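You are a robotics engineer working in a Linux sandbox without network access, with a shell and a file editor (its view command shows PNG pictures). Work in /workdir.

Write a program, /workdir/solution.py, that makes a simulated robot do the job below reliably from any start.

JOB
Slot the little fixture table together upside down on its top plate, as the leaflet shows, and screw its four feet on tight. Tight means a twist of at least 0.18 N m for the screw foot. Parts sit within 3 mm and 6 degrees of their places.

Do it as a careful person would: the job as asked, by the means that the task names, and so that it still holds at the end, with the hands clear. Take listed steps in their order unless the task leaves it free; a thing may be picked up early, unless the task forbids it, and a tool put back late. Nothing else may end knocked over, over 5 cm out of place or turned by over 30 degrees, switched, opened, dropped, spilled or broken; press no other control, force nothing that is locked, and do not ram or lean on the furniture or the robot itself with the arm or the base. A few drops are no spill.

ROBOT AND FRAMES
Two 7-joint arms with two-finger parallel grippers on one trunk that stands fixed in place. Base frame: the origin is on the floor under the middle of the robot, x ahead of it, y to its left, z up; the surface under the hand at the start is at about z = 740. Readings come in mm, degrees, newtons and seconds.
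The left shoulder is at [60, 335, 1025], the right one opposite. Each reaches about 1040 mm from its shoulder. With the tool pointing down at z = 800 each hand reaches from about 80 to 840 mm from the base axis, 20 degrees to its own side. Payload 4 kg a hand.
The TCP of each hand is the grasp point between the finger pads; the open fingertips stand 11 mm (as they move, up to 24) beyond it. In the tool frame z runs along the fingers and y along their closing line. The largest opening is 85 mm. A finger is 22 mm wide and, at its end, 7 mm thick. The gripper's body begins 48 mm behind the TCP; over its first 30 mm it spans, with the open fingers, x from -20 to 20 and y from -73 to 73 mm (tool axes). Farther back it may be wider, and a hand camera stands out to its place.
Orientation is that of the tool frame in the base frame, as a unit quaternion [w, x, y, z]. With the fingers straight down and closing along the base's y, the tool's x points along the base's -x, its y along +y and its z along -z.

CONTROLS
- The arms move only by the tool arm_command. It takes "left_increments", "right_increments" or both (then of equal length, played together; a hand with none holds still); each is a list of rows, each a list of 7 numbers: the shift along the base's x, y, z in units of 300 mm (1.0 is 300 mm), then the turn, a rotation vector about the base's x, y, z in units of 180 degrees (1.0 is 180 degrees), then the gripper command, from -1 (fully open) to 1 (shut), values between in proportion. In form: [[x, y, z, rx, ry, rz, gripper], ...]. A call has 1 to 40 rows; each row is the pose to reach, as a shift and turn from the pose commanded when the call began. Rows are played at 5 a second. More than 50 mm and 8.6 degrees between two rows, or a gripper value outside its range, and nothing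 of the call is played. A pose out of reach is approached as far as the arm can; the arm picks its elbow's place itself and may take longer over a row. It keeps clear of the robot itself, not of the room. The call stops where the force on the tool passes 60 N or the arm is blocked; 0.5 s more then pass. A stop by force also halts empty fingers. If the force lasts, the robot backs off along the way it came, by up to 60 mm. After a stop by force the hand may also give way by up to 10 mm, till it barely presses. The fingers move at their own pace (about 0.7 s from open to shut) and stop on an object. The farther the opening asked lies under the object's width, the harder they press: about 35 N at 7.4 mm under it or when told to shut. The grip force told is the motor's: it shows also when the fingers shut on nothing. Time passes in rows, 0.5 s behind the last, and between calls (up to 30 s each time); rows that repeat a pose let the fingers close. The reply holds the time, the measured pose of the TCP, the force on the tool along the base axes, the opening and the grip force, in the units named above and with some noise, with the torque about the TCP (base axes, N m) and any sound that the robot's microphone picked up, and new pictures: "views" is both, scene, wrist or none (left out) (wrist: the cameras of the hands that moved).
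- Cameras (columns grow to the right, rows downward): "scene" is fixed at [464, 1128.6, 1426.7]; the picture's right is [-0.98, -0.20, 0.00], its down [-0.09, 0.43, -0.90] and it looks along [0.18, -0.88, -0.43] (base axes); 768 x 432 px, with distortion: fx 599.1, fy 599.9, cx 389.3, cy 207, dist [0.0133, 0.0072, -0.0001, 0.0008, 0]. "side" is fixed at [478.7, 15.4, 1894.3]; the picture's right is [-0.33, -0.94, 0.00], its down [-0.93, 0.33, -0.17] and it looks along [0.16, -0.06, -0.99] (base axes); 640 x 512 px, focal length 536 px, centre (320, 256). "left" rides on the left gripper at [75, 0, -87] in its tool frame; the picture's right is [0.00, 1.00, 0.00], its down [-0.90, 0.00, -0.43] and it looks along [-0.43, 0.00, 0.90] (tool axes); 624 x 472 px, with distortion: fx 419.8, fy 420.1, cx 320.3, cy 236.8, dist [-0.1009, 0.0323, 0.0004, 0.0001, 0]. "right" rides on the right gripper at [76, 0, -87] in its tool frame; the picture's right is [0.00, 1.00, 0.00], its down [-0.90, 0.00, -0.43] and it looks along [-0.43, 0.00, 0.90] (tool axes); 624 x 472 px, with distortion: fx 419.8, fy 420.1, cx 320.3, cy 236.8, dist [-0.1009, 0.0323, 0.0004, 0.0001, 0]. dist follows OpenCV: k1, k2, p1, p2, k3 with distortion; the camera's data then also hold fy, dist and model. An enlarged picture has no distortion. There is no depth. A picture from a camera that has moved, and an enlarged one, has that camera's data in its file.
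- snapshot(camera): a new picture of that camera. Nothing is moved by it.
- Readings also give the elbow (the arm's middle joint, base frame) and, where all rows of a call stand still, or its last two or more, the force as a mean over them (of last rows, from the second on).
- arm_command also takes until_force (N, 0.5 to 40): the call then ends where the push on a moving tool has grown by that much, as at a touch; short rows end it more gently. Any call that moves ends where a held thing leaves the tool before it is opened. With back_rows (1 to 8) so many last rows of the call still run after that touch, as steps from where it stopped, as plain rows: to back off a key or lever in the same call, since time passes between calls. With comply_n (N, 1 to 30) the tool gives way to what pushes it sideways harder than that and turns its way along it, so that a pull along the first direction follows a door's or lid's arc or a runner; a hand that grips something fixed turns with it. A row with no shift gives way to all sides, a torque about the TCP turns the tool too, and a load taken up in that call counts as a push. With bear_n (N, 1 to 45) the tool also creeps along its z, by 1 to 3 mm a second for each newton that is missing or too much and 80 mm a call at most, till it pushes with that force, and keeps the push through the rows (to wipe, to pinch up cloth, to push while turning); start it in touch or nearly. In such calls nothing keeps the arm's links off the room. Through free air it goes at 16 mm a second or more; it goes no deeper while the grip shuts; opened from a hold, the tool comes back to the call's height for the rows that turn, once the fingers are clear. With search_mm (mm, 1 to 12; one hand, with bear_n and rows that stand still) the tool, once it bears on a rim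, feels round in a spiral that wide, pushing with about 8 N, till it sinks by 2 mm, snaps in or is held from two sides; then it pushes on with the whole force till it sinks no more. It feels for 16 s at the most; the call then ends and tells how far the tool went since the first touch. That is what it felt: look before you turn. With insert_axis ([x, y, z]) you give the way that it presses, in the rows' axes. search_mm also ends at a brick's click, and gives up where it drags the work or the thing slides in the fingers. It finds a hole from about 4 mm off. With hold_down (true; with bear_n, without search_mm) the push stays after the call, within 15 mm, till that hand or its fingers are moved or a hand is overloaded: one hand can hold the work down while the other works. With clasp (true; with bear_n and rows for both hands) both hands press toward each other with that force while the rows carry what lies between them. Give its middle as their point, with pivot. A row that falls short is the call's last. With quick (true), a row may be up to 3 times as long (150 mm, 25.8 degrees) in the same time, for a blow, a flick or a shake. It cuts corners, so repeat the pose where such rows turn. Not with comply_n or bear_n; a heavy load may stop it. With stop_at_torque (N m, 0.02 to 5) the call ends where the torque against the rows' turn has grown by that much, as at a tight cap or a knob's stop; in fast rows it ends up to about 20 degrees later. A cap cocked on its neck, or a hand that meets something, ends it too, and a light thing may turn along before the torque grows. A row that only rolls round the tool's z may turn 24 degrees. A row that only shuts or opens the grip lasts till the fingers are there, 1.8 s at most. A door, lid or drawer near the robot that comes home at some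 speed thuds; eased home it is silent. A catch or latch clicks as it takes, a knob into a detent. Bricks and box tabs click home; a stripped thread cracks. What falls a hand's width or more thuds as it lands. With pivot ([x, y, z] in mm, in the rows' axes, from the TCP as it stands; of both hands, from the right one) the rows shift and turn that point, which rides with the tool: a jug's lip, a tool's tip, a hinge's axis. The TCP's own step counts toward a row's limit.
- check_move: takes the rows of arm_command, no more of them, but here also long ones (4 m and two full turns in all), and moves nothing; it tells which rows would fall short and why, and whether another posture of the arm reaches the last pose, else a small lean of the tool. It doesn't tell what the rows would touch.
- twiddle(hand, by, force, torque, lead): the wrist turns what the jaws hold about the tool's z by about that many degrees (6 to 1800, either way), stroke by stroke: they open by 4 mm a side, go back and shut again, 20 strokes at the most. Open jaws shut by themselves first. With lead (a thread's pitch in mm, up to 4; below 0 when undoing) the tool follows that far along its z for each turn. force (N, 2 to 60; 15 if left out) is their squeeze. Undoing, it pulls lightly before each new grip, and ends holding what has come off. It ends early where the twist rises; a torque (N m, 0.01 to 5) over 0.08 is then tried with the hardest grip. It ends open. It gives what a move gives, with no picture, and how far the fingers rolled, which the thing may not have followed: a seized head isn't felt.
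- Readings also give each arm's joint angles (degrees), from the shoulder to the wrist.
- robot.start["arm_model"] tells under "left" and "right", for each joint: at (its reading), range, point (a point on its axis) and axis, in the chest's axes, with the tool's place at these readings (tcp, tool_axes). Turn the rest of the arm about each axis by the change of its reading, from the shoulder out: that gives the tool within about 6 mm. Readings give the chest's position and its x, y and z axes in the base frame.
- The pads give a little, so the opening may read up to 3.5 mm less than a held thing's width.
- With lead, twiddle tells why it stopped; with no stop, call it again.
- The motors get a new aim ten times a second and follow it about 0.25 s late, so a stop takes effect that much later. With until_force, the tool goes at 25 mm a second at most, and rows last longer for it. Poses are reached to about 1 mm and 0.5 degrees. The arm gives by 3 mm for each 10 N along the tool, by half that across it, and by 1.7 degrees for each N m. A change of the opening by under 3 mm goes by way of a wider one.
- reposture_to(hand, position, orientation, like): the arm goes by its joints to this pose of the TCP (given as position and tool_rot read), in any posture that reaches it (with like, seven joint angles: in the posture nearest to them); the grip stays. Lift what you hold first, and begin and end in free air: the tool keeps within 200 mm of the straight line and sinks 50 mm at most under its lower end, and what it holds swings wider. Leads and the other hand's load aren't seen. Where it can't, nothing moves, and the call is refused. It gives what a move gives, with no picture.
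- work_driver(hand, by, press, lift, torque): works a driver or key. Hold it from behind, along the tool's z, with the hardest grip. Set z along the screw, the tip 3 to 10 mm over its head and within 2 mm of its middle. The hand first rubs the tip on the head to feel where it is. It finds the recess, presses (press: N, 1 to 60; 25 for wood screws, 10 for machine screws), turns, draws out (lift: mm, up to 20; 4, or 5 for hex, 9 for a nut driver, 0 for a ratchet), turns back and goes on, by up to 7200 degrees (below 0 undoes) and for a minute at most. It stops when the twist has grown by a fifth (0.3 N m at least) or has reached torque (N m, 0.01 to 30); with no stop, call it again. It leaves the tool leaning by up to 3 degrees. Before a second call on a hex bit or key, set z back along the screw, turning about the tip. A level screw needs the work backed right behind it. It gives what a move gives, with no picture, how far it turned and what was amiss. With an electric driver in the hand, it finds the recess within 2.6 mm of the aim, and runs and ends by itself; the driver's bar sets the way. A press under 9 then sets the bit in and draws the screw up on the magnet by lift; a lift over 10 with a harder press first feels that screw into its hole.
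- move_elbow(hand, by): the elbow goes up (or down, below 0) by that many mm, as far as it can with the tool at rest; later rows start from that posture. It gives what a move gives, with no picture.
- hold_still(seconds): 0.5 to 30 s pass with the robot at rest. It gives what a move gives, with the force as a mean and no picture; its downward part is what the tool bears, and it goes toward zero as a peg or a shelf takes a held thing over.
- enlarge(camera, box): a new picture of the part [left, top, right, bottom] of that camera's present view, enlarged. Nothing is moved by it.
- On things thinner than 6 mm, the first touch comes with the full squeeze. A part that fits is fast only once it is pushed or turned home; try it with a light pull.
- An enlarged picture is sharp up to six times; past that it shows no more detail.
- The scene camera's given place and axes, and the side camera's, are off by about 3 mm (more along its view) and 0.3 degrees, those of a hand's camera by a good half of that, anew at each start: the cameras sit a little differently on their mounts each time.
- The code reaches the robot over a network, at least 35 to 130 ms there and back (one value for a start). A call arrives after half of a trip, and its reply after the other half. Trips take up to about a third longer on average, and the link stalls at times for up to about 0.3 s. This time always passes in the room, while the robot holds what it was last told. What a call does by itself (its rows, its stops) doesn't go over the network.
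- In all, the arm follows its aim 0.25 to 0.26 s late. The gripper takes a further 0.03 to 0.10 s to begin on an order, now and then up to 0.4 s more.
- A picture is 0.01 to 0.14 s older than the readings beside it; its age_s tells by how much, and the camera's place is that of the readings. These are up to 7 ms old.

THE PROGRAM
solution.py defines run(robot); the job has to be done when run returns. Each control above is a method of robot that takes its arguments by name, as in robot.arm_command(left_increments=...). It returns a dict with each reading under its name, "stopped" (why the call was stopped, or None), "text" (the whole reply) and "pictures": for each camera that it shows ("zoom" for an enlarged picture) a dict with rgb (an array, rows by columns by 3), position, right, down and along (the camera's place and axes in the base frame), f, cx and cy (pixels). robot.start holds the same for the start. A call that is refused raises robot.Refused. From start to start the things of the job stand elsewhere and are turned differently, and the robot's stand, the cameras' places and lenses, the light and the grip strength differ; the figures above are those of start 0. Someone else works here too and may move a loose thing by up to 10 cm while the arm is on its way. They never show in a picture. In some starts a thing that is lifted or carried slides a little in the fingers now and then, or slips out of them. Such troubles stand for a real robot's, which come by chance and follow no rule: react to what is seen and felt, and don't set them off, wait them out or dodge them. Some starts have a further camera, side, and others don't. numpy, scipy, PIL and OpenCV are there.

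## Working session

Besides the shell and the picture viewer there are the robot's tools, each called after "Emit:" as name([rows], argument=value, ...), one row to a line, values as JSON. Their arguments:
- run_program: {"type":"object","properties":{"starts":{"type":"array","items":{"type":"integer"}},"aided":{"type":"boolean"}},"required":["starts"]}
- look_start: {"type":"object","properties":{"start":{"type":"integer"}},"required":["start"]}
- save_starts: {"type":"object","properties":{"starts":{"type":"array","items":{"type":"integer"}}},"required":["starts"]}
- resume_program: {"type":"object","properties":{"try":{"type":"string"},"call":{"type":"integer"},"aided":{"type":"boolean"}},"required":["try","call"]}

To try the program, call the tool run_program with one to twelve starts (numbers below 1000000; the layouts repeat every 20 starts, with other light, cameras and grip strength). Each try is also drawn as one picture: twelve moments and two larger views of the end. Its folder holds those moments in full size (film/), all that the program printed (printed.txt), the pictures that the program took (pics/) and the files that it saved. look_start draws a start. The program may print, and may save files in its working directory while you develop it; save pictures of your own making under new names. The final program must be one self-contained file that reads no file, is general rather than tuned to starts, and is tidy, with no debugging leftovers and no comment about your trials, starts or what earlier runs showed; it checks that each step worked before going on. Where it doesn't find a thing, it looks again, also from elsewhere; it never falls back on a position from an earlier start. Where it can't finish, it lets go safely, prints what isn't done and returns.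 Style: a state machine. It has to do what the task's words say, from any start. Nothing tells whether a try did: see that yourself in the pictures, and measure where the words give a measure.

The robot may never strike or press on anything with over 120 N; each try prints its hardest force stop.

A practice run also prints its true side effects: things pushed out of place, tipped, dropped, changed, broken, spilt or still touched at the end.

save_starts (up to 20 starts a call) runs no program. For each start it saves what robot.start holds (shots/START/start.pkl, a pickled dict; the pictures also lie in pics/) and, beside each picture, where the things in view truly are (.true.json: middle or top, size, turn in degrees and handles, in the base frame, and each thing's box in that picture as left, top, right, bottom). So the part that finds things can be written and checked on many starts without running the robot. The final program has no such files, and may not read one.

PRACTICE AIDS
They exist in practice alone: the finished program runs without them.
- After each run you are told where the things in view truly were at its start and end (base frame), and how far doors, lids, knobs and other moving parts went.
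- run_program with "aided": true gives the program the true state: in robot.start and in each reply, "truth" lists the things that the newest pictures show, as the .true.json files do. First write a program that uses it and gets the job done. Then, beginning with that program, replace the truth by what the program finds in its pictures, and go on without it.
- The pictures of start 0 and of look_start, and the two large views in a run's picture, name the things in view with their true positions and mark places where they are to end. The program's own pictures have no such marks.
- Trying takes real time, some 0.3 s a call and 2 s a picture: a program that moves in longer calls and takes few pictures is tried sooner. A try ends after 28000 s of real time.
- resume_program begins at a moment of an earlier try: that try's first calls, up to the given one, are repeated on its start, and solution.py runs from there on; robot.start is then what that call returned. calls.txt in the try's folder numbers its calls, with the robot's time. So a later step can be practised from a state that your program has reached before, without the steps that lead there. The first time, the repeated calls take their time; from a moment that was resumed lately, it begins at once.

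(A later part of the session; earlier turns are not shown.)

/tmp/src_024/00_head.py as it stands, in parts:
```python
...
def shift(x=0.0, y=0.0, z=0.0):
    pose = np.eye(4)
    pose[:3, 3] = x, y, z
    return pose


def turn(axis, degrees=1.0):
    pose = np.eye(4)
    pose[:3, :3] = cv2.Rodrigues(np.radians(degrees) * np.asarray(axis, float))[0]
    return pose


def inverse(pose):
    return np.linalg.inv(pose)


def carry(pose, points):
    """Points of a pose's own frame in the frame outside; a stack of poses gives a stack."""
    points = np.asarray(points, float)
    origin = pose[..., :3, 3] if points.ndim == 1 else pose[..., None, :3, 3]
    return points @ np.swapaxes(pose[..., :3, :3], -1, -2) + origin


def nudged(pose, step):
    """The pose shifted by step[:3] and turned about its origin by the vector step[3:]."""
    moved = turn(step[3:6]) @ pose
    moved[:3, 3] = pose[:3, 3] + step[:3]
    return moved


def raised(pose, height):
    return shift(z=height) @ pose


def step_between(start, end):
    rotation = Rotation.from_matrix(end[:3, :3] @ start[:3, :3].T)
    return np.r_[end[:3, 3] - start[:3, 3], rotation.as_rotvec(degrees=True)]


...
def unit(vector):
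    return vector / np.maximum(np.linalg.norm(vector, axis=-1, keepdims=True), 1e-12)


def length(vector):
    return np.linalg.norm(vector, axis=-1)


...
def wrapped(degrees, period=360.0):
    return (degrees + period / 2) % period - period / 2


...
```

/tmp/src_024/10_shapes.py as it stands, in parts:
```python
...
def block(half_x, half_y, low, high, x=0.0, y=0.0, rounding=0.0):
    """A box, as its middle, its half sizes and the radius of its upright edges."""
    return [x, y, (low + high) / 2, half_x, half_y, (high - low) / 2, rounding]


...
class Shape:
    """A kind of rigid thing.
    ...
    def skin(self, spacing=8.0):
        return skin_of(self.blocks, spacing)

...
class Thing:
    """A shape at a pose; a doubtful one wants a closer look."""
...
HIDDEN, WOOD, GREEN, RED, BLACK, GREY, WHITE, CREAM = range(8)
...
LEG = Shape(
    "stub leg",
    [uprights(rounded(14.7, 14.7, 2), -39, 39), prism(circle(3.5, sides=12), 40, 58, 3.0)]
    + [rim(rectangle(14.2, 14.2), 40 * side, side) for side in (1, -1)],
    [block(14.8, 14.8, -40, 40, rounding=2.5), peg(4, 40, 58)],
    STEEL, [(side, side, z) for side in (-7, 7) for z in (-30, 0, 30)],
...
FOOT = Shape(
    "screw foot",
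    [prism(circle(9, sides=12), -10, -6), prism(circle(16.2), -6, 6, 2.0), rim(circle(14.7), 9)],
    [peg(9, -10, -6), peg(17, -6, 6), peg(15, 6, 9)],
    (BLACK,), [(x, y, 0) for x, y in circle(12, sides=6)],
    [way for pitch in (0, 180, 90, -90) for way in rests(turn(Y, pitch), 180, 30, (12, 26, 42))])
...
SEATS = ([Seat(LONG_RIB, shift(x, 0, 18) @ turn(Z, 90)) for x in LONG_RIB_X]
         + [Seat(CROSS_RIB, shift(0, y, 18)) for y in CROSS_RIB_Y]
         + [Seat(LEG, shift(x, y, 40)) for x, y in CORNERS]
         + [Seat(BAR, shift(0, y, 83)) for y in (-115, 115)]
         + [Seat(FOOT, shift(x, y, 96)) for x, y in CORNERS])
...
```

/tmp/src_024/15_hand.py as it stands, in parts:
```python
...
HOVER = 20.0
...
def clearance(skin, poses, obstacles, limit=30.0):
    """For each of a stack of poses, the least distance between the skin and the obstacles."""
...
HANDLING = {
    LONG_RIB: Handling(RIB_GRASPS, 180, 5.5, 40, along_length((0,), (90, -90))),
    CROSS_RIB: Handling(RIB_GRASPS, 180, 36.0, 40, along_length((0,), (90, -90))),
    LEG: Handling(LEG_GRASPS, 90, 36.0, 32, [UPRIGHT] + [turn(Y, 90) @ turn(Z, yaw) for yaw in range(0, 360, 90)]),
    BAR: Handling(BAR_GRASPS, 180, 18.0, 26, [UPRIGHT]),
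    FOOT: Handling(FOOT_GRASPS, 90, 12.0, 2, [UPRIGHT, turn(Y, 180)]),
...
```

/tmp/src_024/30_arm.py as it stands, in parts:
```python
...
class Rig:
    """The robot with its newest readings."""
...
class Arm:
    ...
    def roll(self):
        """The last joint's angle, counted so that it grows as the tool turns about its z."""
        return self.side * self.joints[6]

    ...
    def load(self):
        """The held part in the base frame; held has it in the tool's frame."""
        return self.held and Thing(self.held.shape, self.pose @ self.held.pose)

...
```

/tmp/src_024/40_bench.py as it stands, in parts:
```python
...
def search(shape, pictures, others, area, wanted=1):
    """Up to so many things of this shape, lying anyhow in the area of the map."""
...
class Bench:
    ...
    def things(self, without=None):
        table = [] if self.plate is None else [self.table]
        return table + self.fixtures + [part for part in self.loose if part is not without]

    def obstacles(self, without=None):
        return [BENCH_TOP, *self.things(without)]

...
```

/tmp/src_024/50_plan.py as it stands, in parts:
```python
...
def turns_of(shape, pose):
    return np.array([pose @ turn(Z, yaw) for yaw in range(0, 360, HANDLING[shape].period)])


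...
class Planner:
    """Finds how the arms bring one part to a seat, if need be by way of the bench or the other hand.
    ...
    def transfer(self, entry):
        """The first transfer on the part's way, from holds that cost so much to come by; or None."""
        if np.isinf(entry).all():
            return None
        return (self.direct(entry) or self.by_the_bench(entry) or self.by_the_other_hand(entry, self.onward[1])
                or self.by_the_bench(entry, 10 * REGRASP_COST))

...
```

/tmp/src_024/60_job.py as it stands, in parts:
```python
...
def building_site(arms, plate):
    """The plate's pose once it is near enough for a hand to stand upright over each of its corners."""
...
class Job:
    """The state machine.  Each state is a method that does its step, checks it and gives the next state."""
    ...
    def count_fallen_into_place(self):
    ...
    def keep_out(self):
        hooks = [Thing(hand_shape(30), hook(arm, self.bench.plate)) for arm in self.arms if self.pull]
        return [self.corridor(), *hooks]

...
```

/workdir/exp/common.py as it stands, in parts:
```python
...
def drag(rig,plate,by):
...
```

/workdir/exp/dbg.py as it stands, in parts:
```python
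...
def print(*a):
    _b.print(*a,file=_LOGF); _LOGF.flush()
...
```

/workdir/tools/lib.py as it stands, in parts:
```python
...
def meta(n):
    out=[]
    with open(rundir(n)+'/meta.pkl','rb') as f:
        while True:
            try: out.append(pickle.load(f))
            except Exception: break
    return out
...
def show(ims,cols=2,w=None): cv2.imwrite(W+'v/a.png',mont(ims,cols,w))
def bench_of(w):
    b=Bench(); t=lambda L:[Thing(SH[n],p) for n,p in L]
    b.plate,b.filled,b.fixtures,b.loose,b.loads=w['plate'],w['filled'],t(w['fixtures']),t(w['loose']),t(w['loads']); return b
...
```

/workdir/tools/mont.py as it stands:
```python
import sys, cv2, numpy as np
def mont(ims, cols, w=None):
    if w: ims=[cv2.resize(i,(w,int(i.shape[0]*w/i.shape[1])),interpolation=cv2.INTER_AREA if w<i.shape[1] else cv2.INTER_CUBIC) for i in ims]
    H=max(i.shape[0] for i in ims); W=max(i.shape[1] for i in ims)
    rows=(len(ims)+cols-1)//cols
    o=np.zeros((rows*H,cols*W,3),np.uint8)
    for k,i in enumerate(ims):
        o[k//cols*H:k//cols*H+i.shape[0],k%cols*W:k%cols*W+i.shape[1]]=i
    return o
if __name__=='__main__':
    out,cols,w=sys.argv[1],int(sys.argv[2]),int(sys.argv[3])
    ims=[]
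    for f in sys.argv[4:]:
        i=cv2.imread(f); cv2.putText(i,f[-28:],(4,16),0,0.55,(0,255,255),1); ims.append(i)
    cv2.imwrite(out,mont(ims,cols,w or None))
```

```bash
cd /workdir && tools/at 24 27 556 606 200 | grep -v "picture\|table True\|hold 0\|seated" | cut -c1-200; tools/at 24 46 720 727 200; tools/at 24 22 788 795
```

```text
 #558 l until_=9 n=4 [532 4.8 858] w 29 J [39 45 8 74 -6 61 60] s-5
 #561 l until_=8 n=22 [532 5.7 818] w 29 J [39 48 9 76 -8 56 62] s-5 touch
 #564 l n=2 [531 5.4 817] w 48 J [39 48 9 76 -8 56 61] s-5
 #565 l n=5 [531 6.4 875] w 48 J [39 44 9 73 -7 63 61] s-5
 PLAN tie bar [815.4 -369.9 762.0 y90] right grasp [0.0 3.3 23.7 y-180 t172>-90] c2.0 seat
 #569 r n=10 [728 -276 902] w 32 J [-4 64 4 30 -26 92 -46] s-1
 #571 r n=10 [806 -372 842] w 32 J [0 69 18 26 -18 78 -82] s-15
 part tie bar True 0.97 0.97 [-0.5 -0.4 -0. -0. -0. -0. ]
 #573 r until_=4 n=15 [813 -371 778] w 32 J [0 74 18 28 -18 72 -81] s-13
 #574 r n=2 [813 -371 778] w 24 J [0 73 17 29 -18 72 -81] s-15
 #575 r n=5 [813 -371 823] w 24 J [0 71 18 25 -18 77 -82] s-13
 #577 r n=9 [706 -298 890] w 24 J [4 50 8 58 -11 68 -41] s-5
 #579 r n=9 [597 -227 882] w 24 J [4 40 -5 80 -6 59 -5] s3
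 #581 l n=11 [574 -38 919] w 85 J [24 42 6 79 -44 55 32] s-2
 #583 l n=11 [608 -74 953] w 85 J [13 48 -2 80 -72 60 8] s2
 #586 r until_=9 n=4 [599 -226 868] w 24 J [4 41 -5 81 -5 57 -5] s4
 #589 r until_=8 n=14 [599 -224 845] w 24 J [4 43 -5 82 -5 54 -4] s4 touch
 #592 r n=2 [599 -224 845] w 33 J [4 43 -5 82 -5 54 -4] s4
 #593 r n=5 [599 -232 903] w 33 J [4 39 -5 78 -5 62 -5] s3
 PLAN tie bar [869.0 -369.9 762.0 y90] right grasp [0.0 8.2 22.5 y-180 t160>-90] c5.0 seat
 #597 r n=9 [747 -316 863] w 33 J [4 52 11 61 -14 56 -47] s-8
 #599 r n=8 [842 -369 837] w 33 J [3 63 19 44 -22 55 -77] s-15
 part tie bar True 0.92 0.92 [-0.1 0.1 -0. -0. -0. 0.2]
 #601 r until_=4 n=15 [861 -368 781 ] w 33 J [2 70 19 38 -23 54 -78] s-14
 #602 r n=2 [866 -369 791 ] F [4 -1 9] w 8.9 J [2 70 19 38 -23 52 -78] s-16
 #603 r n=2 [869 -369 795] w 32 J [2 69 19 39 -23 52 -78] s-17
 #604 r n=5 [842 -369 836] w 32 J [2 64 19 43 -22 55 -77] s-15
Setback: the right hand has not got hold of the tie bar.
 #606 l n=10 [547 307 1014] w 85 J [-5 20 15 97 -40 64 27] s-5
 #720 r n=9 [849 -184 838] w 32 J [18 68 23 33 -20 61 -95] s-20
 part tie bar True 0.92 0.92 [0.5 0. 0. 0. -0. -0.1]
 #722 r until_=4 n=15 [870 -184 781] w 32 J [16 77 24 23 -21 62 -98] s-19 touch
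 #723 r n=2 [869 -184 782] w 32 J [16 76 23 24 -21 62 -97] s-20
 #724 r n=2 [874 -183 791] F [3 1 7] w 7.9 J [16 76 23 24 -21 61 -97] s-20
 #725 r n=2 [876 -184 792] w 32 J [16 75 23 25 -21 60 -97] s-20
 #726 r n=5 [850 -183 835] w 32 J [18 68 23 33 -20 61 -96] s-20
Setback: the right hand has not got hold of the tie bar.
 #789 r n=7 [748 -574 820] w 52 J [-29 62 -1 51 -23 57 72] s2
 part screw foot True 0.78 0.78 [0.2 0.1 -0. 0. 0. -0. ]
 #791 r until_=9 n=13 [771 -561 769] w 52 J [-27 68 -1 47 -24 54 71] s2
 #792 r n=2 [771 -561 770 ] w 0.0 J [-27 68 -1 47 -24 54 71] s2
 #793 r n=2 [771 -561 770 ] w 51 J [-27 68 -1 47 -24 54 71] s2
 #794 r n=5 [751 -575 822] w 51 J [-29 62 -2 50 -23 57 71] s3
Setback: the right hand has not got hold of the screw foot.
```

```bash
cd /workdir && tools/at 24 34 449 458 200; grep -n "slipped\|left the tool" runs/02[0-4]*/log.txt | grep Setback | cut -c6-120; grep -B12 "Setback: the long rib slipped" runs/022_start14/log.txt | cut -c1-200 | head -16
```

```text
 mounts [0.2, -0.0, 0.06, -0.0, -0.08, -0.05] [0.45, -0.47, -0.02, 0.01, -0.03, -0.13] [597.7 -110.1 745.9 y0]
 PLAN long rib [664.4 133.2 778.0 y0] left grasp [-4.1 0.0 22.6 y0 t160>0] c0.8 seat
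 #451 l n=8 [553 267 905] w 22 J [14 26 9 103 -4 39 -5] s-3
 #453 l n=7 [641 134 853] w 22 J [30 41 13 90 -2 32 -20] s-8
 part long rib True 0.98 0.98 [-0.2 0.2 0. -0. 0. 0.2]
 #455 l until_=9 n=13 [659 132 800] w 22 J [28 47 12 88 -2 27 -20] s-7
 #456 l n=2 [659 133 800] w 4.1 J [28 47 12 88 -2 27 -20] s-7
 #457 l n=5 [660 133 846] w 0.1 J [28 43 12 86 -2 33 -20] s-6 the held thing left the tool
Setback: the long rib slipped out of the left hand.
 #458 l n=2 [660 133 846] w 18 J [28 43 12 86 -2 33 -20] s-6
020_start1/log.txt:174:Setback: the long rib slipped out of the left hand.
020_start6/log.txt:633:Setback: the stub leg slipped out of the left hand.
021_start12/log.txt:277:Setback: the long rib slipped out of the left hand.
021_start12/log.txt:792:Setback: the stub leg slipped out of the left hand.
021_start12/log.txt:934:Setback: the stub leg slipped out of the right hand.
021_start12/log.txt:1423:Setback: the screw foot slipped out of the right hand.
021_start17/log.txt:244:Setback: the long rib slipped out of the left hand.
021_start17/log.txt:781:Setback: the stub leg slipped out of the left hand.
021_start3/log.txt:143:Setback: the stub leg slipped out of the left hand.
021_start3/log.txt:341:Setback: the long rib slipped out of the left hand.
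021_start3/log.txt:483:Setback: the long rib slipped out of the left hand.
021_start3/log.txt:757:Setback: the cross rib slipped out of the right hand.
021_start3/log.txt:940:Setback: the cross rib slipped out of the left hand.
021_start3/log.txt:1472:Setback: the screw foot slipped out of the right hand.
021_start7/log.txt:1120:Setback: the screw foot slipped out of the right hand.
022_start14/log.txt:252:Setback: the long rib slipped out of the right hand.
022_start14/log.txt:376:Setback: the long rib slipped out of the right hand.
022_start16/log.txt:134:Setback: the stub leg slipped out of the left hand.
022_start16/log.txt:265:Setback: the stub leg slipped out of the left hand.
022_start18/log.txt:455:Setback: the cross rib slipped out of the right hand.
022_start18/log.txt:582:Setback: the cross rib slipped out of the right hand.
022_start51/log.txt:322:Setback: the long rib slipped out of the left hand.
022_start51/log.txt:1218:Setback: the screw foot slipped out of the right hand.
022_start51/log.txt:1449:Setback: the screw foot slipped out of the right hand.
024_start34/log.txt:199:Setback: the stub leg slipped out of the left hand.
024_start34/log.txt:460:Setback: the long rib slipped out of the left hand.
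024_start46/log.txt:269:Setback: the long rib slipped out of the left hand.
   #142 r t373 n=18 [589.  -39.6 900.4] F [0 0 0] Tz 0.0 w 85.3 J [ 30  62 -27  39  40 100 109] 109
   #143 r picture
  mounts [0.38, -0.18, -0.06, -0.12, -0.05, 0.05] [0.24, -0.1, 0.32, -0.0, -0.08, 0.09] [597.8 -109.9 745.8 y-0]
STATE choose #143 seat 0 t373 real799 cpu164 mem398
  PLAN long rib [664.4 133.6 778.0 y0] right grasp [-4.1 0.0 22.6 y0 t160>0] c0.8 seat
STATE fetch #143 seat 0 t373 real801 cpu164 mem398
   #144 r t381 n=26 [641.4 133.2 855.1] F [ 0  1 -1] Tz 0.03 w 22.3 J [ 43  60  -4  47  20  60 -52] -61
   #145 r picture
  part long rib True 0.98 0.98 [ 0.1 -0.1  0.  -0.   0.  -0.1]
   #146 r t385 until_=9 n=14 [658.8 132.6 801.1] F [ 0  1 -1] Tz 0.02 w 22.3 J [ 42  65  -3  45  20  57 -52] -61
   #147 r t386 n=2 [658.9 133.  801.4] F [1 1 0] Tz 0.01 w 4.2 J [ 42  65  -3  45  20  56 -52] -61
   #148 r t388 n=5 [658.7 132.8 847.4] F [0 0 0] Tz 0.02 w 0.0 J [ 42  63  -3  42  19  62 -50] -58
Setback: the long rib slipped out of the right hand.
--
  thing screw foot [715.4 -619.5 750.0 y-165]
  thing long rib [663.8 148.2 773.5 y0 t90>90]
```

```bash
cd /workdir && cat > /tmp/a.py <<'E'
import glob,re,collections
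T=collections.defaultdict(list)
for d in sorted(glob.glob('/workdir/runs/02[0-4]*/log.txt')):
    cur=None; st=''
    for l in open(d):
        if l.startswith('STATE'): st=l.split()[1]
        m=re.match(r'  PLAN (\w+ \w+) \[.*?\] (\w+) grasp \[(.*?)\]',l)
        if m and st=='choose':
            t=re.search(r't(\d+)',m[3]); cur=[d.split('/')[-2][1:].replace('_start',':'),'ok']; T[m[1],180-int(t[1]) if t else 180].append(cur)
        if 'Setback' in l and cur and ('slipped' in l or 'not got' in l): cur[1]=('slip ' if 'slip' in l else 'miss ')+st; cur=None
for k in sorted(T): print(k,len(T[k]),[' '.join(c) for c in T[k] if c[1]!='ok'])
E
python3 /tmp/a.py; cp /dev/null /tmp/o1; tools/crop 24 34 665 148 775 459 520
```

```text
('cross rib', 0) 102 ['21:3 slip fetch']
('cross rib', 10) 28 ['21:3 slip fetch', '22:18 slip fetch', '22:18 slip fetch']
('cross rib', 20) 9 []
('cross rib', 90) 1 []
('long rib', 0) 70 ['21:12 slip fetch', '21:17 slip fetch', '21:3 slip slot_in', '21:3 slip slot_in', '22:51 slip slot_in', '24:46 slip slot_in']
('long rib', 10) 29 ['20:1 slip fetch']
('long rib', 20) 19 ['22:14 slip fetch', '24:34 slip fetch']
('long rib', 30) 5 ['22:14 slip fetch']
('long rib', 38) 1 []
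('long rib', 90) 3 []
('screw foot', 0) 86 ['21:12 slip start_thread', '21:3 slip start_thread', '21:7 slip fetch']
('screw foot', 12) 27 ['22:51 slip fetch']
('screw foot', 24) 21 ['22:51 slip fetch', '24:22 miss fetch']
('screw foot', 36) 15 []
('screw foot', 90) 1 []
('screw foot', 132) 24 []
('screw foot', 168) 2 []
('screw foot', 180) 7 []
('stub leg', 0) 89 ['20:6 slip fetch', '21:17 slip fetch', '22:16 slip set_down']
('stub leg', 10) 24 ['24:34 slip set_down']
('stub leg', 20) 8 []
('stub leg', 30) 19 ['20:6 miss fetch']
('stub leg', 35) 2 []
('stub leg', 40) 3 []
('stub leg', 45) 1 []
('stub leg', 55) 29 ['20:6 miss fetch', '20:6 miss fetch', '20:6 miss fetch', '21:12 slip set_down', '21:12 slip set_down', '21:3 slip fetch', '22:16 slip fetch']
('stub leg', 60) 4 []
('stub leg', 65) 1 []
('stub leg', 90) 4 []
('stub leg', 115) 3 []
('stub leg', 120) 1 []
('tie bar', 0) 7 []
('tie bar', 4) 6 []
('tie bar', 8) 7 []
('tie bar', 9) 3 []
('tie bar', 11) 1 []
('tie bar', 12) 5 []
('tie bar', 14) 6 []
('tie bar', 16) 4 []
('tie bar', 18) 2 []
('tie bar', 20) 2 ['24:27 miss fetch', '24:46 miss fetch']
```

View /workdir/v/a.png

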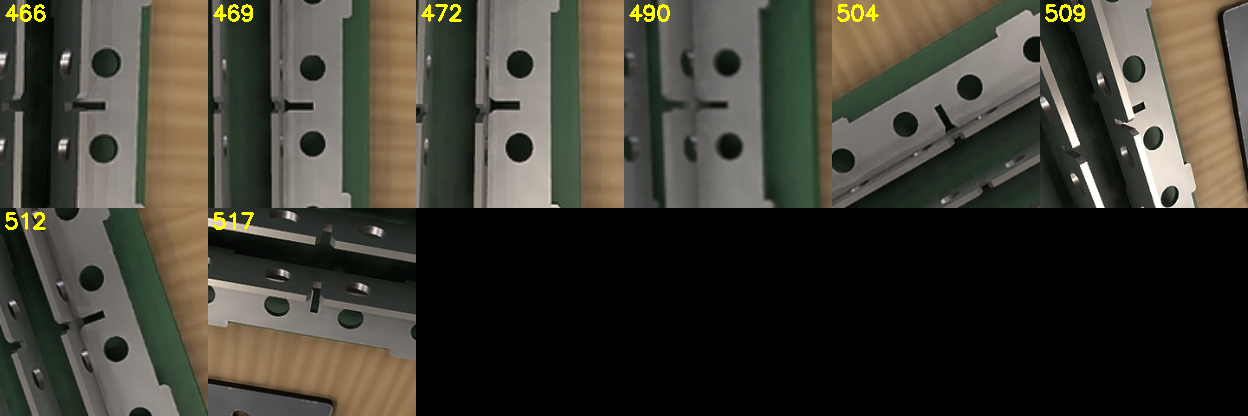

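```bash
cd /workdir && for f in runs/02[0-4]*/log.txt; do awk -v f=${f:5:11} '/PLAN tie bar/{p=$0; k=0; w=""} p&&/ n=2 /&&!w{match($0,/ w [0-9.]+/); w=substr($0,RSTART,RLENGTH); match($0,/J \[[^]]*\]/); j=substr($0,RSTART,RLENGTH)} p&&/  hold /{sub(/.*\[/,"[");print f,substr(p,16,75),w,j,$0; p=""}' $f; done | grep "t16[0-8]" | cut -c1-200 | tr -s ' '; python3 -c "import mujoco" ; python3 -c "import pybullet"; python3 -c "import numba"; which gcc g++ cc
```

```text
020_start1/ [796.9 -476.8 743.0 y1] right grasp [-3.1 0.0 26.0 y0 t164>0] c0.5 seat w 32.7 J [-16 66 -8 50 4 49 12] [-0. -0.2 0. 0. 0.3 -0. ]
020_start13 [796.3 -509.5 743.0 y0] right grasp [-3.1 0.0 26.0 y0 t164>0] c0.5 seat w 32.6 J [-15 66 2 48 -8 50 20] [-0.4 -0.1 -0.1 -0. 0.2 0.1]
021_start0/ [826.9 -384.8 762.0 y90] right grasp [0.0 5.0 23.4 y-180 t168>-90] c3.0 sea w 25.1 J [ 7 74 47 36 -49 69 -70] [ 0.2 -0.1 -0.2 -0.7 0.1 -0. ]
021_start10 [833.0 -343.2 762.0 y89] right grasp [0.0 5.0 23.4 y-180 t168>-90] c3.0 sea w 24.4 J [ 5 72 25 33 -26 66 -82] [ 0.3 -0.1 -0.1 -0.2 0.4 0.1]
021_start17 [832.8 -196.2 762.0 y90] right grasp [1.5 7.0 24.2 y178 t162>-117] c4.1 sea w 24.6 J [ 10 73 -18 33 32 64 -115] [-0.3 -0. 0.1 -0.3 0.4 0. ]
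021_start3/ [826.6 -185.1 762.0 y90] right grasp [1.5 7.0 24.2 y178 t162>-117] c4.1 sea w 33.5 J [ 24 73 34 34 -23 64 -100] [-0.4 0.1 -0. 3.8 0.2 0.1]
021_start7/ [869.5 -370.4 762.0 y90] right grasp [0.0 6.6 23.0 y-180 t164>-90] c4.0 sea w 33.0 J [ -7 78 -24 20 24 67 -91] [ 0.6 -0. 1.4 -0.3 0.6 0. ]
022_start16 [826.5 -236.0 762.0 y90] right grasp [1.5 5.2 24.7 y178 t166>-124] c3.1 sea w 24.6 J [ 18 75 32 28 -22 70 -96] [-0.3 -0. 0.4 0.2 0.3 0. ]
022_start25 [821.9 -201.4 762.0 y90] right grasp [1.5 5.2 24.7 y178 t166>-124] c3.1 sea w 24.4 J [ 20 76 33 26 -22 71 -100] [-0.4 0. 0.2 -0.2 -0. -0. ]
022_start51 [835.9 -349.6 762.0 y87] right grasp [-1.5 5.2 24.7 y-178 t166>-56] c3.1 se w 24.6 J [ -8 74 -13 29 5 66 -90] [ 0.1 -0. -0.4 1.7 0. 0.1]
022_start8/ [826.1 -335.6 762.0 y90] right grasp [0.0 5.0 23.4 y-180 t168>-90] c3.0 sea w 24.2 J [ -2 70 -4 36 4 62 -91] [-0.1 -0. 0.1 1.5 0.2 0. ]
024_start29 [827.0 -285.6 762.0 y90] right grasp [0.0 5.0 23.4 y-180 t168>-90] c3.0 sea w 24.6 J [ 10 71 25 36 -25 64 -85] [-0. 0. 0.3 -0.3 -0.3 0. ]
024_start38 [826.7 -285.4 762.0 y90] right grasp [0.0 5.0 23.4 y-180 t168>-90] c3.0 sea w 24.5 J [ 7 71 15 35 -15 64 -89] [ 0.2 -0. -0.1 1.8 0.2 -0. ]
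024_start41 [827.0 -235.1 762.0 y90] right grasp [0.0 6.6 23.0 y-180 t164>-90] c4.0 sea w 24.9 J [ 14 68 20 44 -20 54 -89] [ 0.2 -0.1 -0.1 -0.3 0.4 -0. ]
024_start46 [822.8 -185.4 762.0 y90] right grasp [-1.5 5.2 24.7 y2 t166>-56] c3.1 seat w 24.2 J [ 9 71 5 34 -13 63 87] [ 0.5 -0.1 -0.5 0.4 -0.2 0. ]Traceback (most recent call last):
  File "<string>", line 1, in <module>
    import pybullet
ModuleNotFoundError: No module named 'pybullet'
Traceback (most recent call last):
  File "<string>", line 1, in <module>
    import numba
ModuleNotFoundError: No module named 'numba'
which: no gcc in (/usr/local/sbin:/usr/local/bin:/usr/sbin:/usr/bin:/sbin:/bin)
which: no g++ in (/usr/local/sbin:/usr/local/bin:/usr/sbin:/usr/bin:/sbin:/bin)
which: no cc in (/usr/local/sbin:/usr/local/bin:/usr/sbin:/usr/bin:/sbin:/bin)
```

```bash
cd /workdir && cat > exp/drops.py <<'E'
"drops.py N: random drops in my own block model -> /tmp/drops.pkl"
exec(open('/workdir/tools/lib.py').read())
import mujoco
def arms_of(s):
    st=pickle.load(open(W+'shots/%d/start.pkl'%s,'rb')); rob=types.SimpleNamespace(start=st,snapshot=lambda camera:st); return Rig(rob).arms
def body(t,free=False):
    q=np.roll(Rotation.from_matrix(t.pose[:3,:3]).as_quat(),1); f=lambda v:' '.join('%.6f'%x for x in v); g=''
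    for b in t.shape.blocks:
        g+='<geom type="%s" pos="%s" size="%s"/>'%(('cylinder',f(b[:3]/1e3),f(b[[3,5]]/1e3)) if b[6]==b[3] else ('box',f(b[:3]/1e3),f(b[3:6]/1e3)))
    return '<body pos="%s" quat="%s">%s%s</body>'%(f(t.middle/1e3),f(q),'<freejoint/>'*free,g)
def drop(part,things,vel):
    m=mujoco.MjModel.from_xml_string('<mujoco><option timestep="0.001" cone="elliptic"/><default><geom density="6000" friction="0.45 0.005 0.0004" condim="6" solref="0.004 1"/></default><worldbody>%s</worldbody></mujoco>'%(body(part,True)+''.join(map(body,things))))
    d=mujoco.MjData(m); d.qvel[:]=vel; mujoco.mj_step(m,d,1200)
    T=shift(*d.qpos[:3]*1e3); T[:3,:3]=Rotation.from_quat(np.roll(d.qpos[3:],-1)).as_matrix(); return T
if __name__=='__main__':
  rng=np.random.default_rng(0); out=[]
  for i in range(int(sys.argv[1])):
    s=i%20; w=pickle.load(open(W+'worlds/%d.pkl'%s,'rb')); B=bench_of(w); arms=arms_of(s); front=B.plate[0,3]-220; B.plate=building_site(arms,B.plate)
    k=rng.choice(19,p=np.array([3]*4+[1.2]*5+[2]*4+[1.5]*2+[2]*4)/37); B.filled=frozenset(range(k)); d=lambda p:length(p.middle-B.plate[:3,3])
    for n in range(k+1): part=min([p for p in B.loose if p.shape is SEATS[n].shape],key=lambda p:d(p)+rng.normal()*25); B.loose.remove(part)
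    room=Thing(Shape('c',[],[block(100,150,-6,110)]),B.plate); B.loose=[p for p in B.loose if clearance(p.shape.skin(),p.pose,[room])[0]>10]
    goal=raised(min(turns_of(part.shape,B.plate@SEATS[k].pose),key=lambda g:length(step_between(part.pose,g)[3:])),HANDLING[part.shape].entry+HOVER)
    a=raised(part.pose,rng.uniform(20,50)); t=np.clip(rng.uniform(-.4,1.15),0,1); st=step_between(a,goal)
    pose=nudged(nudged(a,st*t),rng.normal(size=6)*[3,3,0,5,5,5])
    while clearance(part.shape.skin(4.),pose,B.obstacles())[0]<(15 if 0<t<1 else 1): pose=raised(pose,3)
    T=drop(Thing(part.shape,pose),B.obstacles(),np.r_[unit(st[:3])*.12*(0<t<1),rng.normal(size=3)*.5])
    if T[0,3]>front: out.append(dict(s=s,k=k,t=t,pose=T,plate=B.plate,filled=B.filled,fixtures=w['fixtures'],loose=[(p.shape.name,p.pose) for p in B.loose],loads=[]))
  pickle.dump(out,open('/tmp/drops.pkl','wb')); print(len(out))
E
cat > exp/cover.py <<'E'
"cover.py a b step: which drops have a plan"
import sys; _a=sys.argv; __name__='x'; exec(open('/workdir/exp/drops.py').read())
D=pickle.load(open('/tmp/drops.pkl','rb'))
def job_of(i):
    d=D[i]; j=Job.__new__(Job); j.arms=arms_of(d['s']); j.bench=B=bench_of(d); B.inland=pickle.load(open(W+'worlds/%d.pkl'%d['s'],'rb'))['ground'].astype(float); j.home=B.plate; j.pulls=9; j.seat=d['k']
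    part=Thing(SEATS[d['k']].shape,d['pose']); B.loose.append(part); return j,part
if len(_a)>1:
  for i in eval(_a[1]):
    j,part=job_of(i); j.count_fallen_into_place(); t=time.time()
    if part not in j.bench.loose: print(i,part.shape.name.split()[0],'seated'); continue
    P=Planner(j.arms,j.bench,part,[j.bench.plate@SEATS[j.seat].pose],j.keep_out(),False)
    if np.isinf(P.picking).all():
        r='NOGRASP'
        if hasattr(P,'drag') and P.drag(): r='drag'
    else:
        T=P.transfer(P.picking); r='NOWAY' if T is None else 'rest' if T.rest is not None else 'meet' if T.meeting is not None else 'direct'
    l=inverse(j.bench.plate)@part.pose
    print(i,part.shape.name.split()[0],r,'table' if (abs(l[:2,3])<[100,150]).all() else 'else',l[:3,3].round(),part.pose[2,:3].round(2),'%.1fs'%(time.time()-t),flush=True)
E
cat > tools/cover <<'E'
#!/bin/bash
cd /workdir; export OMP_NUM_THREADS=1 OPENBLAS_NUM_THREADS=1
python3 exp/cover.py "list($1)[::2]" > /tmp/c1 & python3 exp/cover.py "list($1)[1::2]" > /tmp/c2; wait; sort -n /tmp/c1 /tmp/c2 > /tmp/cover; awk '{print $2,$3}' /tmp/cover | sort | uniq -c | awk '{printf "%s %s %s; ",$2,$3,$1}'
E
chmod +x tools/cover; time python3 exp/drops.py 400; time tools/cover 'range(300)'
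```

```text
395
cross NOGRASP 10; cross direct 17; cross meet 27; long NOGRASP 9; long direct 42; long meet 49; screw NOGRASP 12; screw direct 23; screw meet 13; screw rest 21; stub NOGRASP 2; stub direct 21; stub rest 27; tie NOGRASP 6; tie direct 21; 
real	0m18.761s
user	0m18.358s
sys	0m0.315s

real	2m8.697s
user	4m3.488s
sys	0m0.908s
```

```bash
cd /workdir && grep NOGRASP /tmp/cover | sort -k2,2 -s | cut -d' ' -f1,2,4- | tr -s ' ' | cut -c1-70; cat > tools/dropview <<'E'
#!/usr/bin/env python3
import sys; ids=list(map(int,sys.argv[1:])); sys.argv=sys.argv[:1]; exec(open('/workdir/exp/cover.py').read())
ims=[]
for i in ids:
    j,part=job_of(i); long=part.pose[:3,0] if part.shape not in(LEG,FOOT) else X; az=np.degrees(np.arctan2(long[1],long[0]))
    C=inverse(shift(*part.middle)@turn(Z,wrapped(az,180)+20)@turn(Y,-50)); sc=100/(length(part.shape.high)*.6+50); im=np.full((210,210,3),(90,140,190),np.uint8); pts=[];col=[]
    for t in j.bench.things():
        p=carry(t.pose,t.shape.skin(2.)); p=p[length(p-part.middle)<260]; pts.append(p); col.append(np.outer(np.clip((p[:,2]-725)/75,.2,1),(0,0,255) if t is part else (255,255,255) if t.shape.colours!=(GREEN,) else (0,255,0)))
    q=carry(C,np.concatenate(pts)); col=np.concatenate(col); o=np.argsort(q[:,2]); u=(105-q[o,:2]*sc).astype(int); ok=((u>=0)&(u<208)).all(1); u=u[ok]; c=col[o][ok]
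    U=(u[:,None]+[[0,0],[0,1],[1,0],[1,1],[2,1],[1,2]]).reshape(-1,2); im[U[:,0],U[:,1]]=np.repeat(c,6,0); cv2.putText(im,str(i),(4,18),0,.6,(0,255,255),2); ims.append(im)
show(ims,6)
E
chmod +x tools/dropview; tools/dropview $(grep NOGRASP /tmp/cover | sort -k2,2 -s | grep -v screw| cut -d' ' -f1)
```

```text
15 cross else [ -15. -186. 2.] [ 0.03 -0.98 -0.17] 0.1s
21 cross else [ 5. -162. -0.] [-0. -0.98 0.2 ] 0.1s
87 cross table [ -0. -121. 36.] [-0. -0. 1.] 0.0s
88 cross else [ -9. -174. 4.] [ 0. -0.9 -0.43] 0.1s
105 cross else [ 19. -154. 11.] [-0. -0.41 0.91] 0.1s
177 cross else [ 3. -203. 26.] [-0. -1. -0.] 0.0s
186 cross else [ 40. -156. 10.] [-0. -0.57 0.82] 0.2s
213 cross else [ -15. -170. -4.] [-0. -1. -0.] 0.1s
230 cross table [-0. 21. 36.] [-0. -0. 1.] 0.0s
258 cross else [ -1. -165. 10.] [-0.02 0.7 0.71] 0.2s
14 long else [ 55. 198. -4.] [ 0. -1. 0.] 0.0s
51 long else [ 54. 229. 28.] [0. 1. 0.] 0.0s
56 long else [ 74. 151. 14.] [-0. -0.69 0.72] 0.1s
73 long else [ 63. 193. -4.] [-0. 1. 0.] 0.0s
84 long table [ 4. 107. 20.] [0.01 0.63 0.77] 0.1s
117 long else [ 39. 187. 1.] [ 0. 0.95 -0.3 ] 0.0s
168 long else [105. 16. 1.] [-0.02 0.99 -0.16] 0.0s
210 long table [ 15. 131. 24.] [0.04 0.55 0.83] 0.1s
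275 long table [61. 3. 2.] [-0. -1. -0.] 0.1s
6 screw table [63. 73. 39.] [ 0.44 -0.17 -0.88] 0.9s
54 screw table [-65. 71. 17.] [0.1 1. 0. ] 1.0s
93 screw table [20. 24. 9.] [ 0. -0. -1.] 4.3s
95 screw else [110. 78. 7.] [-0.23 -0.08 -0.97] 0.7s
127 screw table [-19. 23. 10.] [-0. 0. 1.] 5.0s
130 screw table [ 13. -19. 16.] [-0. 0.58 -0.82] 3.3s
144 screw table [17. 45. 9.] [ 0. 0. -1.] 4.5s
215 screw table [-67. 44. 17.] [ 0.82 0.57 -0. ] 1.0s
218 screw table [ 71. -64. 17.] [-0.99 0.13 -0. ] 1.2s
246 screw table [ 28. -19. 17.] [-0.99 0.13 -0. ] 1.5s
259 screw table [63. 79. 40.] [-0.49 0.31 0.81] 1.1s
260 screw table [34. 64. 17.] [-0.94 -0.35 -0. ] 1.4s
176 stub else [ -56. -181. 14.] [0.52 0.86 0. ] 0.7s
182 stub table [ 26. -51. 26.] [-0.95 -0. 0.3 ] 0.3s
85 tie else [ -3. -168. -3.] [0. 0. 1.] 2.0s
104 tie else [ 40. -178. -3.] [0. 0. 1.] 1.2s
128 tie else [ 8. -178. 5.] [-0. -0.73 0.69] 2.6s
150 tie else [ 47. -174. -3.] [-0. 0. 1.] 1.1s
257 tie else [ 61. -182. 9.] [-0.11 0.24 -0.97] 0.0s
292 tie else [ 101. -235. 9.] [ 0. -0. 1.] 0.3s
```

View /workdir/v/a.png

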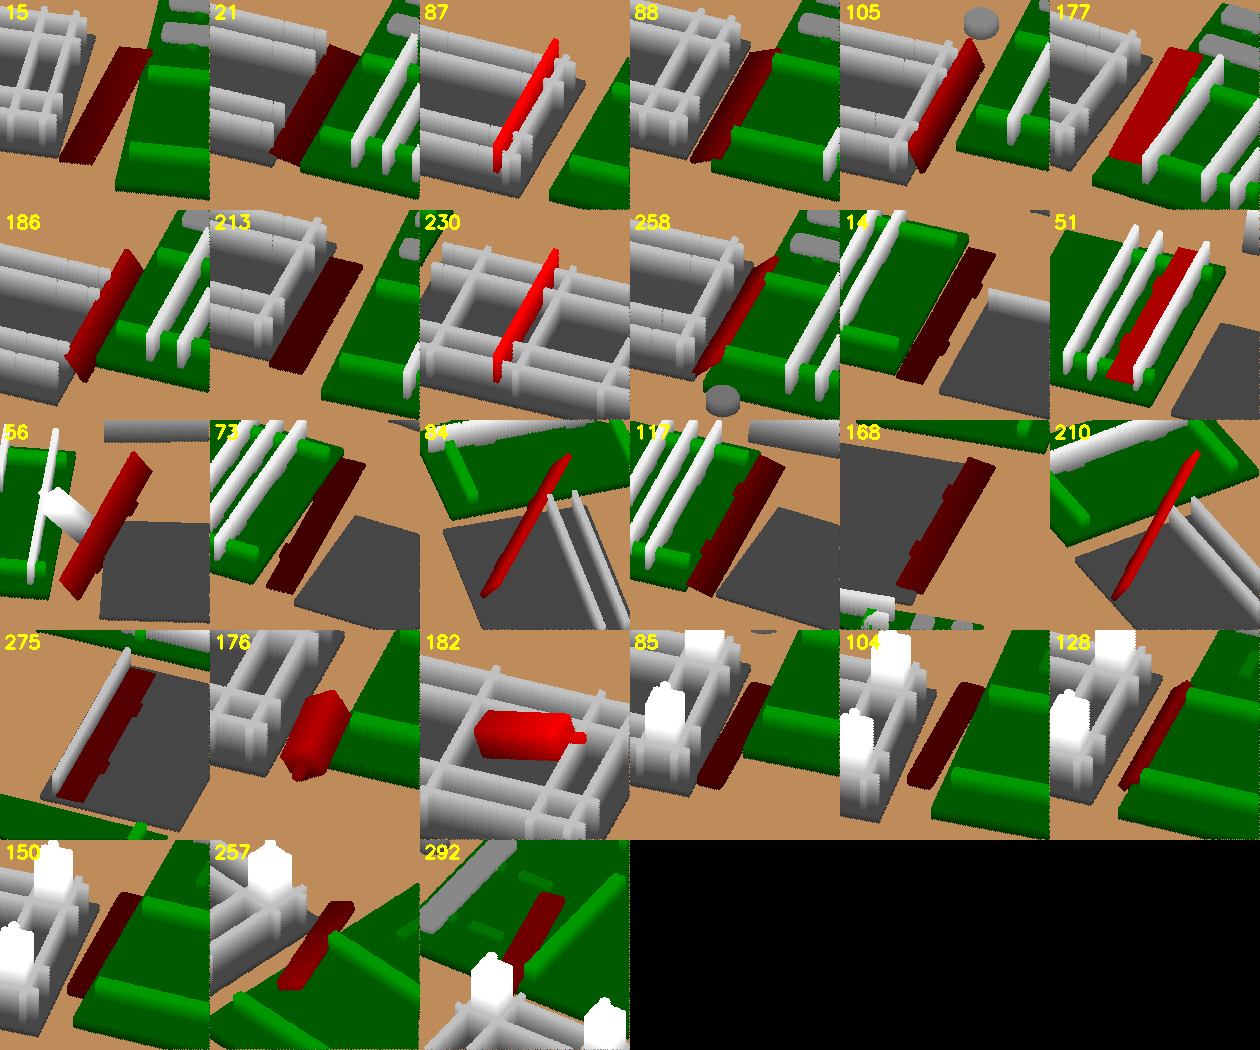

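```bash
cd /workdir && cat > /tmp/a.py <<'E'
exec(open('/workdir/tools/lib.py').read())
print([(d.split('start')[-1],next(x for k,n,x in meta(d) if k=='call')['chest position']) for d in sorted(glob.glob(W+'runs/02[0-4]_*'))][::3])
print([(s,np.round(pickle.load(open(W+'shots/%d/start.pkl'%s,'rb'))['arm_model']['right']['point'][1]).tolist()) for s in (0,6,7)])
E
python3 /tmp/a.py; grep -n "\.square\|\.thin\|Grasp(\|grasp\.pose\|self\.poses" src/*.py | cut -c1-60 | wc -l
```

```text
33Traceback (most recent call last):
  File "/tmp/a.py", line 2, in <module>
    print([(d.split('start')[-1],next(x for k,n,x in meta(d) if k=='call')['chest position']) for d in sorted(glob.glob(W+'runs/02[0-4]_*'))][::3])
                                                     ~~~~^^^
  File "<string>", line 11, in meta
FileNotFoundError: [Errno 2] No such file or directory: '/workdir/runs/023_start2/meta.pkl'
```

```bash
cd /workdir && ls && wc -l src/*.py exp/*.py
```

```text
exp
pics
runs
shots
solution.py
src
start0
tools
v
worlds
    86 src/00_head.py
   263 src/10_shapes.py
   113 src/15_hand.py
   237 src/20_vision.py
   263 src/30_arm.py
   350 src/40_bench.py
   170 src/50_plan.py
   141 src/55_moves.py
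   531 src/60_job.py
    47 exp/arm0.py
    52 exp/ba.py
    22 exp/ba2.py
   125 exp/common.py
    18 exp/cover.py
   117 exp/dbg.py
    28 exp/drops.py
    18 exp/e1.py
    23 exp/e2.py
    18 exp/e3.py
    24 exp/e4.py
    31 exp/e5.py
    12 exp/e6.py
    52 exp/e7.py
    28 exp/e8.py
     9 exp/e9.py
    21 exp/elb.py
    91 exp/mock.py
    17 exp/pnp.py
    21 exp/t1.py
  2928 total
```

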